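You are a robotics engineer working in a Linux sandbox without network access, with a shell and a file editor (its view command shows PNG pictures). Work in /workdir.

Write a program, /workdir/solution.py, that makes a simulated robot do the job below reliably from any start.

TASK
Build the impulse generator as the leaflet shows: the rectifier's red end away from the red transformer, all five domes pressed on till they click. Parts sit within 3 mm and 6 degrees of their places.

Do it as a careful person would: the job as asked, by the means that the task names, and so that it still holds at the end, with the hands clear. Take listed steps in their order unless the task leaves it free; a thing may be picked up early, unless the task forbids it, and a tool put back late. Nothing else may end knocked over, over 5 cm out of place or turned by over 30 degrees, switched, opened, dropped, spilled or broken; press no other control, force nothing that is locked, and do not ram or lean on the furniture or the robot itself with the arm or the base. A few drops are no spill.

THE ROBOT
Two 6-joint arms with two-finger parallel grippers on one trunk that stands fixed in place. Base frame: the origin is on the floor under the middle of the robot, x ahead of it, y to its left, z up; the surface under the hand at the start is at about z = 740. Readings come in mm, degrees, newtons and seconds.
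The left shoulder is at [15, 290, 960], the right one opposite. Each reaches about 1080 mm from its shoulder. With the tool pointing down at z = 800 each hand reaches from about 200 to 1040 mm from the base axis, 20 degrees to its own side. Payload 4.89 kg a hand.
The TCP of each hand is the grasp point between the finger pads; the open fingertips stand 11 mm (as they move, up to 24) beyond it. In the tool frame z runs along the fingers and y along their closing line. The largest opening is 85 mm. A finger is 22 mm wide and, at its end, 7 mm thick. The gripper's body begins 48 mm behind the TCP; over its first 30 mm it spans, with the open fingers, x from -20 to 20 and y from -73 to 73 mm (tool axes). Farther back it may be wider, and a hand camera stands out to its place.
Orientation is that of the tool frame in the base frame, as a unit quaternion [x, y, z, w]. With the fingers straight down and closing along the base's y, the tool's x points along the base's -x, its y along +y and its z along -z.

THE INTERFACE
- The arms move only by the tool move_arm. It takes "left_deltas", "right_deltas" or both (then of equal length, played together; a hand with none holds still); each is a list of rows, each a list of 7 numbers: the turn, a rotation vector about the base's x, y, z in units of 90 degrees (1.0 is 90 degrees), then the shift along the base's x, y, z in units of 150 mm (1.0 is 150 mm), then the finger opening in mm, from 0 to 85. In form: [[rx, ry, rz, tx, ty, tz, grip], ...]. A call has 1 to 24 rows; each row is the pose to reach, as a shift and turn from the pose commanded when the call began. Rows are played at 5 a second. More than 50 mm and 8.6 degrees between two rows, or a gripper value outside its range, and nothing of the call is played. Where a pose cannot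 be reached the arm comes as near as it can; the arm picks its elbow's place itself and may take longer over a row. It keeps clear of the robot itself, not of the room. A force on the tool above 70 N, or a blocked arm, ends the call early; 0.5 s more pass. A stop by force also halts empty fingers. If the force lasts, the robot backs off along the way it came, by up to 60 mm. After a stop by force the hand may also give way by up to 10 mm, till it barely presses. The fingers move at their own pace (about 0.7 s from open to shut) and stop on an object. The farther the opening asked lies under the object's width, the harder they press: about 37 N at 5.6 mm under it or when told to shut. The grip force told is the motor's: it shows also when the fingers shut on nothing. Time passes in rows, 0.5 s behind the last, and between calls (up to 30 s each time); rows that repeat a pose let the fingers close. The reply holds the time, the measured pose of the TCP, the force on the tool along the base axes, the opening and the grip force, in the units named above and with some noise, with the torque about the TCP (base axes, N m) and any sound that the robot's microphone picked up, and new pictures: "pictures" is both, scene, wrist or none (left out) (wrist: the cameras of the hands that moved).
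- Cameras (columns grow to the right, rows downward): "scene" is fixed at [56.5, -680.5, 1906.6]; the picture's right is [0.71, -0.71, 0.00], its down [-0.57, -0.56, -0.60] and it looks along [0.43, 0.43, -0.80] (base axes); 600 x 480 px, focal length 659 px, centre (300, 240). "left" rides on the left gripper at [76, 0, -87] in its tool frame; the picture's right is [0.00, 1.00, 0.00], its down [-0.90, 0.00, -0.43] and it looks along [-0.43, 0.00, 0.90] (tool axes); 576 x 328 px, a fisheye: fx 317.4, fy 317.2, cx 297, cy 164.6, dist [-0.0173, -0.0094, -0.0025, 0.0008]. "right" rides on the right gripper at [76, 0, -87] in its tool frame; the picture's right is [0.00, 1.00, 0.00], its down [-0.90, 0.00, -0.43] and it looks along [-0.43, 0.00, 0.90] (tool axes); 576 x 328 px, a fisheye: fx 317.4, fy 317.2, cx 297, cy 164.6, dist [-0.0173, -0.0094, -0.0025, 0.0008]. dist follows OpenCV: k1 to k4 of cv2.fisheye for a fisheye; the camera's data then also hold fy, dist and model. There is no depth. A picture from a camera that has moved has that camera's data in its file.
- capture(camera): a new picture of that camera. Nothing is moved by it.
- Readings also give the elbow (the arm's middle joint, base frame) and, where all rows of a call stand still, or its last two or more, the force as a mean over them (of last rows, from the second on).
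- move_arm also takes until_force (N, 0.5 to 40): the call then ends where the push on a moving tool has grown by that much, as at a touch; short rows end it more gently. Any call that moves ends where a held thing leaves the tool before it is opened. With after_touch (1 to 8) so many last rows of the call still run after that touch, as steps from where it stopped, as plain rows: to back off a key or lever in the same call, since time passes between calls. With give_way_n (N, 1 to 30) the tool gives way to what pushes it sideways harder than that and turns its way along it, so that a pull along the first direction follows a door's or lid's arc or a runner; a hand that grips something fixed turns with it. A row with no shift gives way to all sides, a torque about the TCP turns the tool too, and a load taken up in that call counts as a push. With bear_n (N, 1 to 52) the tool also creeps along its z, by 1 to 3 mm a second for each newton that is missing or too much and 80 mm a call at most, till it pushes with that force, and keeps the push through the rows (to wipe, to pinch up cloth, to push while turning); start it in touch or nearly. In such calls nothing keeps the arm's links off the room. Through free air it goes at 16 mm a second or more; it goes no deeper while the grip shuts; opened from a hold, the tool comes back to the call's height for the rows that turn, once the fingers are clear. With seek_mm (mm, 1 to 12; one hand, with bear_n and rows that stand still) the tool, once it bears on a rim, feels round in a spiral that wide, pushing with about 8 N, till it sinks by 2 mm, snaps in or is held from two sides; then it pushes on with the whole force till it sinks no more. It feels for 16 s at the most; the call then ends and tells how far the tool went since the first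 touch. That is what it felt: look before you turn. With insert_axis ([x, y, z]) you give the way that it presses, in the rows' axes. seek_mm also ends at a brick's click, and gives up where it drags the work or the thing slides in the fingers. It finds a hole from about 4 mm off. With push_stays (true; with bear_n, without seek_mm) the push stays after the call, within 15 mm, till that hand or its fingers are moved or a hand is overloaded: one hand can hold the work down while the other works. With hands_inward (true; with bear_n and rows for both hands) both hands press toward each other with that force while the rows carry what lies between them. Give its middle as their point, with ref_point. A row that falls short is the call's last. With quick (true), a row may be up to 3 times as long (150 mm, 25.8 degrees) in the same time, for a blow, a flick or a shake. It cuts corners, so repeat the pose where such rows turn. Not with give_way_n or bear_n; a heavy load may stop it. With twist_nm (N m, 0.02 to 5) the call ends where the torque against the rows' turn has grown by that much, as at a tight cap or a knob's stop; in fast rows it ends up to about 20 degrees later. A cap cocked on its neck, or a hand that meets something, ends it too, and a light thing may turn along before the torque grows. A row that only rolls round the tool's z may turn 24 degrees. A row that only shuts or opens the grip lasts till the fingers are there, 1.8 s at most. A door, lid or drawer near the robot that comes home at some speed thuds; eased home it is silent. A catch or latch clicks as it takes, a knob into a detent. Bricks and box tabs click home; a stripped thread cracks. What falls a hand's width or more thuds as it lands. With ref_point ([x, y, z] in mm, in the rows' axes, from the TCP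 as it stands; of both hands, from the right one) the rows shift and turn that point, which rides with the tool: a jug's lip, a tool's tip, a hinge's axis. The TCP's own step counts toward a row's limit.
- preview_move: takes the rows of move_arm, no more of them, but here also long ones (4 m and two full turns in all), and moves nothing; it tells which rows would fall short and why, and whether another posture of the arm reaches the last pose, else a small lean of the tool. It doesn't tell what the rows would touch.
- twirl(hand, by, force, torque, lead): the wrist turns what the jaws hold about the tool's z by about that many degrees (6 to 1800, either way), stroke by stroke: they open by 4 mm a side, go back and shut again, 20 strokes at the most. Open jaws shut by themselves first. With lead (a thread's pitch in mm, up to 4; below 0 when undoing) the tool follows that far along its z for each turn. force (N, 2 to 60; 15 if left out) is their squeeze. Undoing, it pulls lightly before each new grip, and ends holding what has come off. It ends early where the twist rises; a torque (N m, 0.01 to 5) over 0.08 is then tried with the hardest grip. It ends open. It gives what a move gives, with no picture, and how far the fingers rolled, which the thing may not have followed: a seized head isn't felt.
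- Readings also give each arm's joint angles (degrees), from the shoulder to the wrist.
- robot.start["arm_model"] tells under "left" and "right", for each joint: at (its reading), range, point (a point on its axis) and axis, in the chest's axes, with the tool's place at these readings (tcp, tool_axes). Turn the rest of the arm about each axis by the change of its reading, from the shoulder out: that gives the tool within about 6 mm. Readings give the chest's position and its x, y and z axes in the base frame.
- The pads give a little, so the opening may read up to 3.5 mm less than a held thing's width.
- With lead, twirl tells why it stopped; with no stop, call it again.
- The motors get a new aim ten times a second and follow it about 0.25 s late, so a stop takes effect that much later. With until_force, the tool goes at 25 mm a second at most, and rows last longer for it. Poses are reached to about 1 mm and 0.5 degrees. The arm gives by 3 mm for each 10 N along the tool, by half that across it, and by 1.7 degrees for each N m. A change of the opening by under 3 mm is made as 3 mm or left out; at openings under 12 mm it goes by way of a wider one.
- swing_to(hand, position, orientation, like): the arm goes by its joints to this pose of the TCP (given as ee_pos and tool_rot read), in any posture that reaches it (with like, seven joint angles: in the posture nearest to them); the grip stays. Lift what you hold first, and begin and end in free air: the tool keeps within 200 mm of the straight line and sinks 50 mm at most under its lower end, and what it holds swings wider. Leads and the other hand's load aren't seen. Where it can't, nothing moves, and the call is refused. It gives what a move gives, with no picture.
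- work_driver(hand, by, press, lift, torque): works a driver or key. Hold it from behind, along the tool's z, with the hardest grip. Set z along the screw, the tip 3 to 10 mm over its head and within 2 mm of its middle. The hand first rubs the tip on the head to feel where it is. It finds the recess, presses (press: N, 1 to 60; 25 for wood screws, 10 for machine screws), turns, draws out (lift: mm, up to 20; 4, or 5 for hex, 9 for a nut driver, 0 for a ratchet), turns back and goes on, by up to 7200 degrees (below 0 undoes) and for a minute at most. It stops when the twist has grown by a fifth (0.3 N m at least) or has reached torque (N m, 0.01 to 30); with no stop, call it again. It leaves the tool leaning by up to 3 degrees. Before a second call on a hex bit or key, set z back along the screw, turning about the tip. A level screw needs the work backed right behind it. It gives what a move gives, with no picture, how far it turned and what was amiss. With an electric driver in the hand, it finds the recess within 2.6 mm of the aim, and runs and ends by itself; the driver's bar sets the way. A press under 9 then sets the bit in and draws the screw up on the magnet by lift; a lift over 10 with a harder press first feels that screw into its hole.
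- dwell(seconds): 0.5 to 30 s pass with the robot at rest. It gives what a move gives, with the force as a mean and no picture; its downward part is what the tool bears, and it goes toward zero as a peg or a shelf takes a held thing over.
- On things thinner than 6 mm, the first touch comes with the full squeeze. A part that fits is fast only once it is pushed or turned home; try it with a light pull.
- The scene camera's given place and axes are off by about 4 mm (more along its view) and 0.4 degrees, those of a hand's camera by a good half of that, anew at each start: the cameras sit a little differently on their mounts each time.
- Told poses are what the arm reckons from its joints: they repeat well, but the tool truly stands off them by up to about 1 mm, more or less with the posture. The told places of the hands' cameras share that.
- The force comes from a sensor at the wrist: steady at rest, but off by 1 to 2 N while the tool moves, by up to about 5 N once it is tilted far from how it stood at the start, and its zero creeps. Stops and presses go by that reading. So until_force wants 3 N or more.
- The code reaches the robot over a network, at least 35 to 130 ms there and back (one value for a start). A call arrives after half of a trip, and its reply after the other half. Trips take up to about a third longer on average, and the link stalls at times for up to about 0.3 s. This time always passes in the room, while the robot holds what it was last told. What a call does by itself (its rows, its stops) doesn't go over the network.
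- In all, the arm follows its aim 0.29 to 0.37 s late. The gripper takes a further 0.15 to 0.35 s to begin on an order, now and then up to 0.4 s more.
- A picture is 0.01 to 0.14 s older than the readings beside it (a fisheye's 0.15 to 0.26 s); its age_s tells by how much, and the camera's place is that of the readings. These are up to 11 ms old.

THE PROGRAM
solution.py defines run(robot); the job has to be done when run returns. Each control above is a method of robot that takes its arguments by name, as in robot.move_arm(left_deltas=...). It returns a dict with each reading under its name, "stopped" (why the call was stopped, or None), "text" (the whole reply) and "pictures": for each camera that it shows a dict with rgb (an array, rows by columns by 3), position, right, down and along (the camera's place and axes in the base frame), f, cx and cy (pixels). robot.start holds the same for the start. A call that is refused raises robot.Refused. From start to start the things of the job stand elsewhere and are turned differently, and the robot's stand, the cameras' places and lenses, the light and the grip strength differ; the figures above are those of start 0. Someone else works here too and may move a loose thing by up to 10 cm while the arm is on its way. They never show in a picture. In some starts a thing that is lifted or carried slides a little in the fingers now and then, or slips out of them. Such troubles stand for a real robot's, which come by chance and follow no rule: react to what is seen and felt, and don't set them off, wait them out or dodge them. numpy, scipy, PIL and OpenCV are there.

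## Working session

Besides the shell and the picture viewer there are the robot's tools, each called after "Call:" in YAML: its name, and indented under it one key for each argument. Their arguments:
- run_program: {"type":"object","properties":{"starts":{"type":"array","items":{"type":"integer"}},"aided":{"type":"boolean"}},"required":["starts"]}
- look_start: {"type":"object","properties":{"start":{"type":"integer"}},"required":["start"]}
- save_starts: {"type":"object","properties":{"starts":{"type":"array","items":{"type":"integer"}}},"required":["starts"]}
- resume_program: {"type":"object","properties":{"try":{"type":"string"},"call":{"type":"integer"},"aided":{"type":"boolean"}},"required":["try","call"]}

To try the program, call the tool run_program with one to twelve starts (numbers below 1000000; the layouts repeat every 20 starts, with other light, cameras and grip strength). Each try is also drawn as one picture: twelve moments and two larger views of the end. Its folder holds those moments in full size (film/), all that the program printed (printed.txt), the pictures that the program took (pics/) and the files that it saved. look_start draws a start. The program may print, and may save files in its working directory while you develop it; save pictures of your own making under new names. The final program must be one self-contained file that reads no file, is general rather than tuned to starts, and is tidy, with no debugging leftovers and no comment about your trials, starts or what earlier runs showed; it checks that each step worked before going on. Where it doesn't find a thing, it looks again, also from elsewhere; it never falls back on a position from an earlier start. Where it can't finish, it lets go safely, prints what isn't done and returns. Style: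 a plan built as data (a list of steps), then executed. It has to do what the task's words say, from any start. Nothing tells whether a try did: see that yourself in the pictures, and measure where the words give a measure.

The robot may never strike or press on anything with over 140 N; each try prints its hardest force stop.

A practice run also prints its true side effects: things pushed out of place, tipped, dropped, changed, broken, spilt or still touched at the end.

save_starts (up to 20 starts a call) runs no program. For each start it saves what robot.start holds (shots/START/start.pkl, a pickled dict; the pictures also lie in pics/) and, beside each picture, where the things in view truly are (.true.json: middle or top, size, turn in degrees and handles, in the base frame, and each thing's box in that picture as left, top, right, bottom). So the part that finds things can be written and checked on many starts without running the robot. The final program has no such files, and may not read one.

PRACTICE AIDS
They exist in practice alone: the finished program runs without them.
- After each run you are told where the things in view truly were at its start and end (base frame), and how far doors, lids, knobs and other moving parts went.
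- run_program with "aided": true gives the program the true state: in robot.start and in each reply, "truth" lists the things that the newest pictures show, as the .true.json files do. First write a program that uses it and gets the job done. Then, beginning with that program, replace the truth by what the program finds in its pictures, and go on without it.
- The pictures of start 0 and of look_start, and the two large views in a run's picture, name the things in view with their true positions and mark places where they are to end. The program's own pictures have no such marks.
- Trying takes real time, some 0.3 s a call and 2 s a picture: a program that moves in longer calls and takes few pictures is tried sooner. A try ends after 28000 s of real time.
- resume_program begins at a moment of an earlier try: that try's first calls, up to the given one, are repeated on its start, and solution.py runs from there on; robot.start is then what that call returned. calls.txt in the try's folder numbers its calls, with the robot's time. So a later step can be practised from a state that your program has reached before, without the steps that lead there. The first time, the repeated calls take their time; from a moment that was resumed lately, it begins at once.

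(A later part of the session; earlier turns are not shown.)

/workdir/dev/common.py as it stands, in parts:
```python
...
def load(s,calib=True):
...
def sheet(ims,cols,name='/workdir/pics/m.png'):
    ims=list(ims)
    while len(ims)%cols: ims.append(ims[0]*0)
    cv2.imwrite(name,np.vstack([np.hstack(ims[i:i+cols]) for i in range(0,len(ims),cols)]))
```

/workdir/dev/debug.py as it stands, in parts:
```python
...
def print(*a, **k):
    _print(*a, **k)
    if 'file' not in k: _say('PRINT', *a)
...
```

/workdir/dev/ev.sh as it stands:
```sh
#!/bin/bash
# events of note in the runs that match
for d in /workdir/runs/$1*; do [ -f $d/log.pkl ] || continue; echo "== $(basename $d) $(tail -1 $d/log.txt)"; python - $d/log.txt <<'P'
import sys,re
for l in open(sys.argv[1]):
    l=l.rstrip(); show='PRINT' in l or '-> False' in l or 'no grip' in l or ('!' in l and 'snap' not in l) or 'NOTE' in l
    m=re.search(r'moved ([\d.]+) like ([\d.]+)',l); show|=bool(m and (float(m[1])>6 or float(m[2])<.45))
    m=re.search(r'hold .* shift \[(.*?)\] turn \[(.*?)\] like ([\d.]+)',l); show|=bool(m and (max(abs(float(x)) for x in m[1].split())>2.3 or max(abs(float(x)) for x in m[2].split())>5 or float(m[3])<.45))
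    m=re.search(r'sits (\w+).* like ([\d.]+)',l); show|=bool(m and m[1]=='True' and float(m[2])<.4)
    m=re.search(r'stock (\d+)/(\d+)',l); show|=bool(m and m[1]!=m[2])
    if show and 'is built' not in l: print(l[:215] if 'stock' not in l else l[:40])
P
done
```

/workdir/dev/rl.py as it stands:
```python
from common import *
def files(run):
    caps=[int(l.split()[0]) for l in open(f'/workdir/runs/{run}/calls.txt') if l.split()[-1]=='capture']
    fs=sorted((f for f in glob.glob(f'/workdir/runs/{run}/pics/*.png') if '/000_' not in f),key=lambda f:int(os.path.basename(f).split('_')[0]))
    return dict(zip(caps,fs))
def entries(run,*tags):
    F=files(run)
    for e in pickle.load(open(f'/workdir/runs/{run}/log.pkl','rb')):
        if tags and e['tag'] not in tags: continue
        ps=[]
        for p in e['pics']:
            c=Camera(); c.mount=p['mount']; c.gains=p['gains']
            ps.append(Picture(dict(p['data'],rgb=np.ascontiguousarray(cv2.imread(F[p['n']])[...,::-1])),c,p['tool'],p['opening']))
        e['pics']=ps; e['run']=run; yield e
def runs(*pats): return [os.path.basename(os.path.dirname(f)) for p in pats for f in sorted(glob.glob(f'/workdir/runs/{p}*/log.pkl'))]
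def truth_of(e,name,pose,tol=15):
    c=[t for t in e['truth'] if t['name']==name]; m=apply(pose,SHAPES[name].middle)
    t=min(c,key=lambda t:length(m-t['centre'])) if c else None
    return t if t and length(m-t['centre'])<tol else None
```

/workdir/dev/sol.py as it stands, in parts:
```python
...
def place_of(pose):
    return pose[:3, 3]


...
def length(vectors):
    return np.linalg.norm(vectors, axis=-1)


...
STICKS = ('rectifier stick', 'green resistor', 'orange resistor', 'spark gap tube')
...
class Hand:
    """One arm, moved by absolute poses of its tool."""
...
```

```bash
cd /workdir && bash dev/ev.sh 011_start4; bash dev/ev.sh 011_start50; grep -h -B8 -A3 "left the tool" runs/011_start46/log.txt runs/009*/log.txt runs/010*/log.txt | grep -E "picked|left the" | grep -v PRINT | cut -c1-170; grep -B7 "fingers missed" runs/011_start50/log.txt | cut -c1-200;  grep -B9 "does not sit" runs/011_start42/log.txt | cut -c1-200
```

```text
== 011_start42 [466 1048s] END cpu 127
[104 246s]   lower blue capacitor -> False at [ 645.1 -195.8  835.2] yaw -5 off 0 part [ 644.9 -194.7  807. ]
[121 281s]   hold tail resistor shift [0.4 0.8 5.3] turn [-0.   0.5 -4. ] like 0.77 open 32.8 err [ 0.2  1.1 -0.1] yaw -1.0 tilt 0.7/0 | before err [0.7 0.4 5.2] yaw -5.0 tilt 0.2/0
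[255 589s]   hold green resistor shift [-0.   0.2  0.1] turn [ 0.  0. -0.] like 0.44 open 16.8 err [0.1 1.  0.2] yaw 0.4 tilt 0.0/0 | before err [-0.   1.   0.3] yaw 0.4 tilt 0.0/0
[298 686s] PRINT fit the orange resistor at white and yellow: the orange resistor does not sit as it should
[341 769s]   lower corona dome -> False at [645.   14.7 894.5] yaw 40 off 0 part [645.3  15.6 882.6]
== 011_start46 [481 1029s] END cpu 158
[90 205s]   lower support insulator -> False at [694.8   9.4 835.1] yaw -30 off 0 part [694.5   9.3 807. ]
[92 209s]   hold support insulator shift [ 0.2 -0.1  3.1] turn [-0.   0.3 -2.6] like 0.81 open 37.3 err [-0.5 -1.1  1.7] yaw -0.4 tilt 0.1/0 | before err [-0.3 -1.1  4.8] yaw -2.9 tilt 0.2/0
[143 307s]   lower yellow capacitor -> False at [589.4   9.8 834.9] yaw -51 off 0 part [589.7   9.3 807. ]
[149 317s]   lower yellow capacitor -> False at [589.5   9.8 834.7] yaw -56 off 0 part [589.7   9.2 807. ]
[263 562s]    ! stopped in row 5 (left hand): the held thing left the tool; the commanded pose is now the measured one
[263 562s] PRINT fit the green resistor at brown and blue: the left arm was stopped: stopped in row 5 (left hand): the held thing left the tool; the commanded pose is now the measured one
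[464 1002s]   hold corona dome shift [-0.6  0.1 -0.1] turn [-0. -0. -0.] like 0.43 open 42.1 err [-84.5  12.4  44.8] yaw 0.0 tilt 0.2/0 | before err [-85.   11.9  44.6] yaw 0.0 tilt 0.2/0
== 011_start49 [407 922s] END cpu 200
[88 202s]   lower blue capacitor -> False at [ 694.5 -244.8  835.1] yaw 3 off 0 part [ 694.9 -244.6  807. ]
== 011_start50 [464 1102s] END cpu 228
[285 685s] PRINT fit the orange resistor at white and yellow: the fingers missed the orange resistor
[244 520s]   picked rectifier stick by left [475.8 -69.1 766.4] yaw -67 off 0 open 16.7 hold [ 0.1  0.  17.4]
[262 561s]   picked green resistor by left [ 559.5 -228.9  766. ] yaw -98 off 0 open 17.3 hold [-0.1 -0.  17. ]
[263 562s]    ! stopped in row 5 (left hand): the held thing left the tool; the commanded pose is now the measured one
[247 554s]   picked spark gap tube by right [439.3  -6.  768.1] yaw 60 off 1 open 18.0 hold [ 0.1 -0.  16.9]
[265 594s]   picked orange resistor by right [ 583.4 -460.8  766.2] yaw 4 off 0 open 17.2 hold [-8.8 -0.  17.2]
[266 596s]    ! stopped in row 7 (right hand): the held thing left the tool; the commanded pose is now the measured one
[115 270s]   picked blue capacitor by left [891.4 422.9 815.1] yaw 20 off 0 open 36.0 hold [-0.1 -0.  75.1]
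[131 306s]   picked tail resistor by left [645.7 317.9 815.2] yaw 10 off 0 open 33.1 hold [ 0.1 -0.  75.2]
[132 310s]    ! stopped in row 14 (left hand): the held thing left the tool; the commanded pose is now the measured one heard: thud
[266 640s]   picked spark gap tube by right [ 430.3 -259.5  766.1] yaw 60 off 0 open 18.0 hold [-0.4 -0.  17.1]
[268 645s]   hold spark gap tube shift [0.1 0.9 0.1] turn [ 0. -0.  0.] like 0.61 open 18.0 err [ 0.7  1.1 -0.6] yaw 0.1 tilt 0.2/18 | before err [ 0.8  0.2 -0.5] yaw 0.1 tilt 0.2/18
[271 652s]    touch [0.5 0.3 6.3] from goal, F [-0.1  0.   1.1] open 17.6
[272 654s]   lower spark gap tube -> True at [542.1 -95.9 880.8] yaw 0 off 0 part [542.4 -95.  863.6]
[275 658s]   sits True off seat [-0.2 -0.2  0.9] like 0.60 err [0.1 0.8 0.5] yaw 0.3 tilt 2.0/18
[275 658s] STEP fit the orange resistor at white and yellow cpu 147
[280 672s]   close orange resistor [ 354.6 -254.6  749. ] moved 1.9 like 0.61 err [0.6 0.4 0. ] yaw -0.0 tilt 0.0/0
[285 685s] PRINT fit the orange resistor at white and yellow: the fingers missed the orange resistor
[277 641s]   lower spark gap tube -> True at [ 592.3 -195.7  880.4] yaw 0 off 0 part [ 592.7 -194.2  863.6]
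[280 646s]   sits True off seat [ 1.1 -1.1 -0.1] like 0.61 err [ 0.8  0.6 -0.5] yaw 0.4 tilt 1.3/18
[280 646s] STEP fit the orange resistor at white and yellow cpu 67
[284 654s]   close orange resistor [ 658.1 -478.4  749. ] moved 1.1 like 0.64 err [ 0.1 -0.4  0. ] yaw 0.2 tilt 0.0/0
[288 665s]   picked orange resistor by right [ 658.2 -478.2  765.6] yaw -84 off 0 open 16.8 hold [-0.2  0.  16.6]
[291 674s]   hold orange resistor shift [-0.2  0.7  0.3] turn [-0.  0.  0.] like 0.57 open 16.8 err [-0.7  0.5 -0.8] yaw -0.3 tilt 0.2/0 | before err [ 0.1  0.4 -0.5] yaw -0.3 tilt 0.2/0
[294 681s]    touch [0.  0.  5.9] from goal, F [ 0.2 -0.7  0.3] open 16.8
[295 682s]   lower orange resistor -> True at [ 540.2 -142.4  880.5] yaw 90 off 0 part [ 539.4 -142.1  863.6]
[298 686s]   sits False off seat [0. 0. 0.] like 0.53 err [-0.6 -0.1 -0.4] yaw -0.1 tilt 0.0/0
[298 686s] PRINT fit the orange resistor at white and yellow: the orange resistor does not sit as it should
```

```bash
cd /workdir/dev && cat > v14.py <<'E'
from rl import *
ims=[]
for r in runs('011_start10'):
    for e in entries(r,'after'):
        ps=sorted(e['pics'],key=lambda p:length(place_of(p.pose)[:2]-(600,0)))
        print(r,[(t['name'][:5],t['centre'],t['yaw'],t['tilt']) for t in e['truth'] if t['tilt']>5 and t['name'] not in STICKS])
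        ims+=[np.ascontiguousarray(p.data['rgb'][...,::-1]) for p in ps[:3]]
sheet(ims,3)
E
python v14.py
```

```text
011_start1002 [('suppo', [493.0, 651.0, 19.0], 46.0, 91)]
011_start1006 [('blue ', [606.0, 240.0, 759.0], 5.0, 92), ('tail ', [725.0, 340.0, 759.0], -144.0, 93), ('conne', [754.0, 206.0, 761.0], -56.0, 90), ('coron', [522.0, -220.0, 752.0], 42.0, 180)]
011_start1009 [('tail ', [652.0, 261.0, 758.0], 116.0, 92), ('yello', [168.0, -86.0, 65.0], 177.0, 92), ('conne', [638.0, -84.0, 775.0], 106.0, 90), ('conne', [627.0, 100.0, 756.0], 40.0, 157), ('coron', [688.0, -394.0, 762.0], 61.0, 166)]
011_start1010 [('suppo', [733.0, 99.0, 759.0], 82.0, 91), ('tail ', [494.0, 44.0, 773.0], 4.0, 93), ('conne', [571.0, -13.0, 770.0], 104.0, 157), ('conne', [514.0, 293.0, 767.0], -108.0, 50), ('coron', [604.0, -54.0, 775.0], 147.0, 31)]
```

View /workdir/pics/m.png

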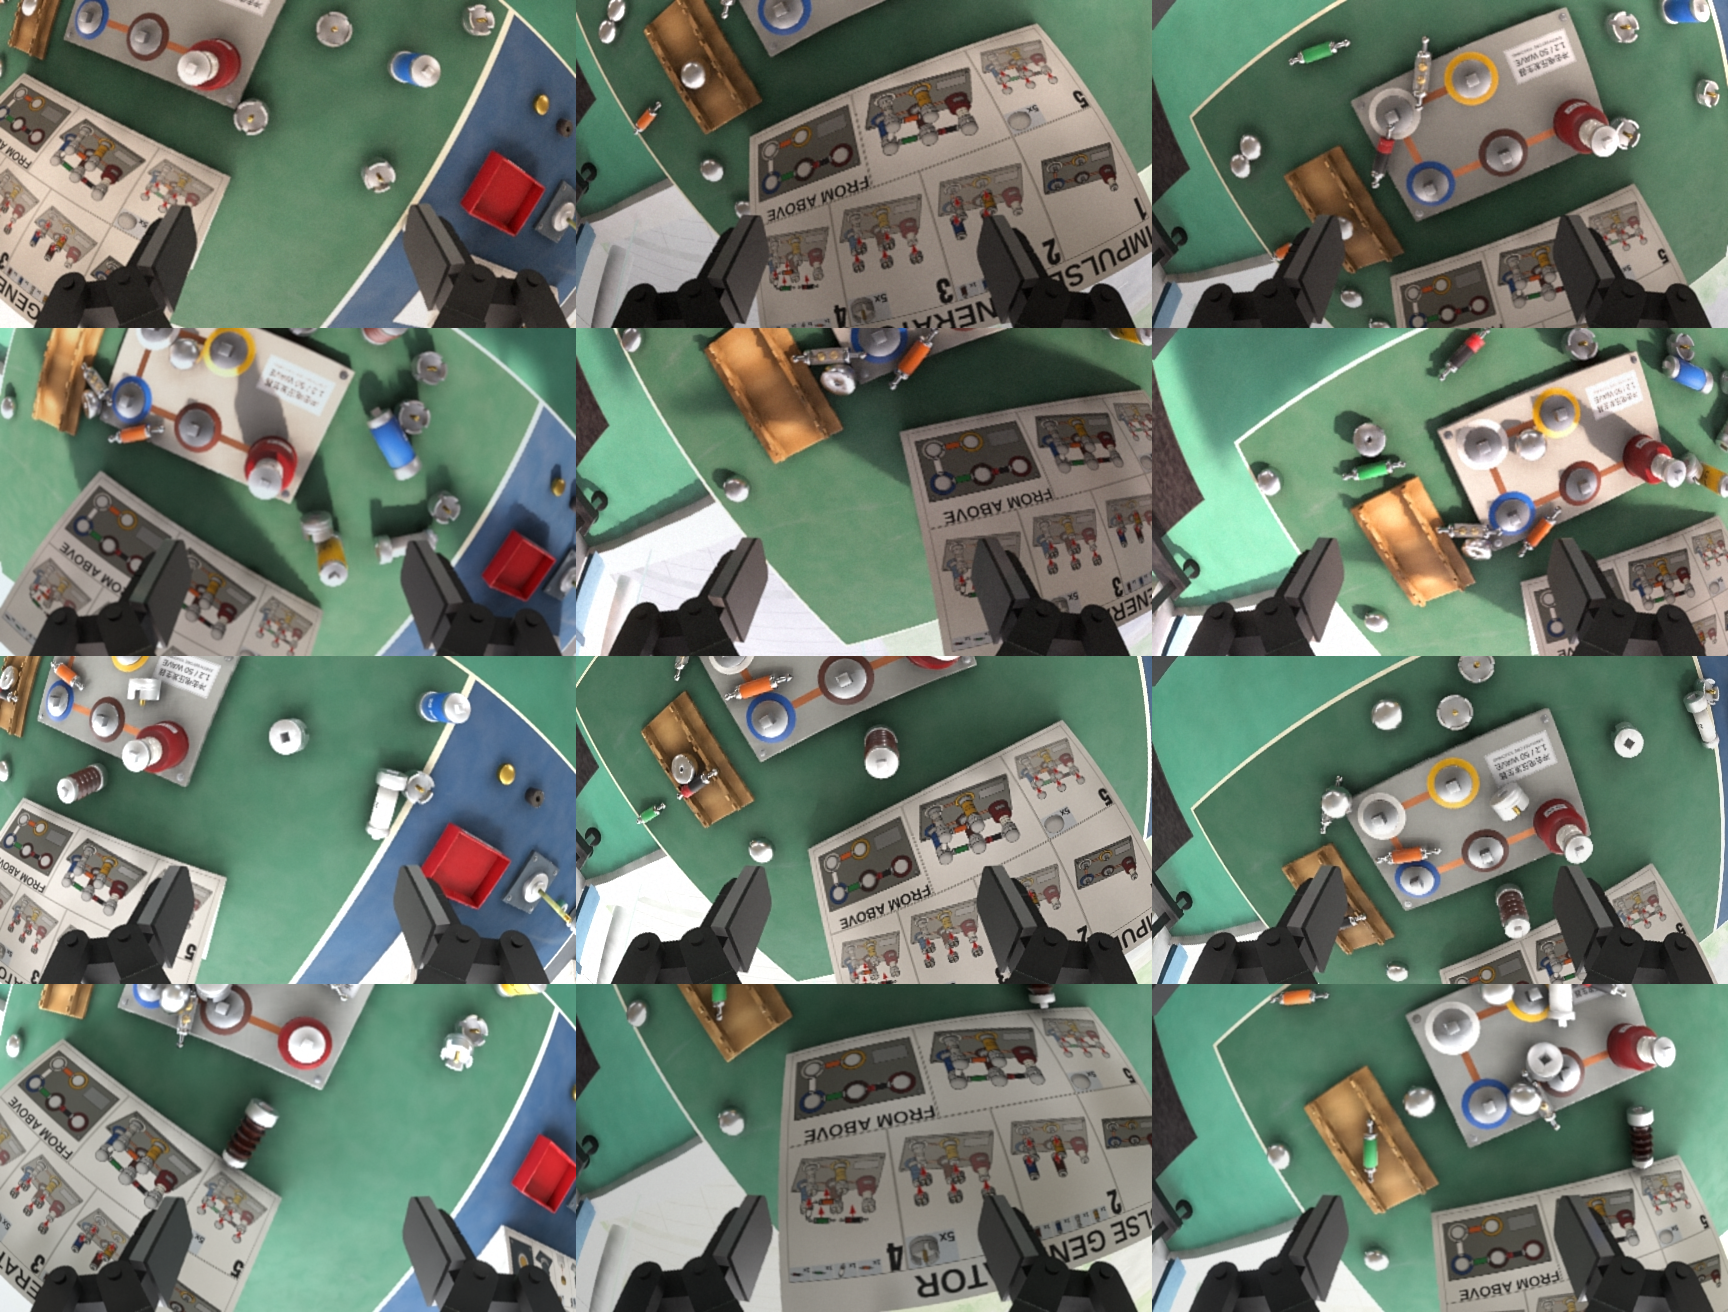

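```bash
cd /workdir && grep -A1 "fingers missed" runs/011_start50/log.txt | cut -c1-200; grep -A12 "fingers missed" runs/011_start50/log.txt | grep close | cut -c1-120; python - <<'E'
import pickle,glob,sys
sys.path.insert(0,'dev')
from common import *
s=pickle.load(open(sorted(glob.glob('shots/*/start.pkl'))[0],'rb'))
for k in('left','right'):
    print(k,s['arm_model'][k]['range'],s['arm_model'][k]['at'])
    class R: start=s
    h=Hand(R,k); print(h.shoulder,h.stretch,h.sidestep,h.wrist_link,h.tool_link)
    print(np.round(s['arm_model'][k]['point']).tolist())
E
```

```text
[285 685s] PRINT fit the orange resistor at white and yellow: the fingers missed the orange resistor
[313 732s]   sits False off seat [0. 0. 0.] like 0.00 err [ 68.9 205.8 114.6] yaw 34.9 tilt 0.0/18
[317 748s]   close orange resistor [ 420.9 -248.3  749. ] moved 0.7 like 0.64 err [-0.1 -0.3  0. ] yaw -0.6 tilt 0.0/18
[334 792s]   close corona dome [ 426.7 -339.6  752. ] moved 1.1 like 0.73 err [-1.3 -0.6  0. ] yaw 0.0 tilt 0.0/0
left [[-170.0, 170.0], [-95.0, 112.0], [0.0, 0.0], [2.0, 164.0], [-66.0, 273.0], [-170.0, 170.0], [-175.0, 175.0]] [19.08, 9.99, 0.0, 83.48, 93.45, 89.99, 19.11]
[ 60.1 419.9 960. ] 817.0915826490823 -134.04503999999994 99.93707000000005 241.96551
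[[60.0, 420.0, 0.0], [15.0, 290.0, 0.0], [15.0, 290.0, 0.0], [127.0, 389.0, 419.0], [497.0, 261.0, 395.0], [456.0, 141.0, 395.0], [550.0, 109.0, 295.0]]
right [[-170.0, 170.0], [-95.0, 112.0], [0.0, 0.0], [2.0, 164.0], [-66.0, 273.0], [-170.0, 170.0], [-175.0, 175.0]] [-7.57, -8.88, 0.0, 113.12, 104.22, 90.15, -7.55]
[  60.1 -420.1  960. ] 816.9623680319048 133.96045999999998 100.03261000000002 242.0665799999999
[[60.0, -420.0, 0.0], [78.0, -283.0, 0.0], [78.0, -283.0, 0.0], [-4.0, -404.0, 420.0], [372.0, -454.0, 324.0], [389.0, -329.0, 324.0], [488.0, -342.0, 224.0]]
```

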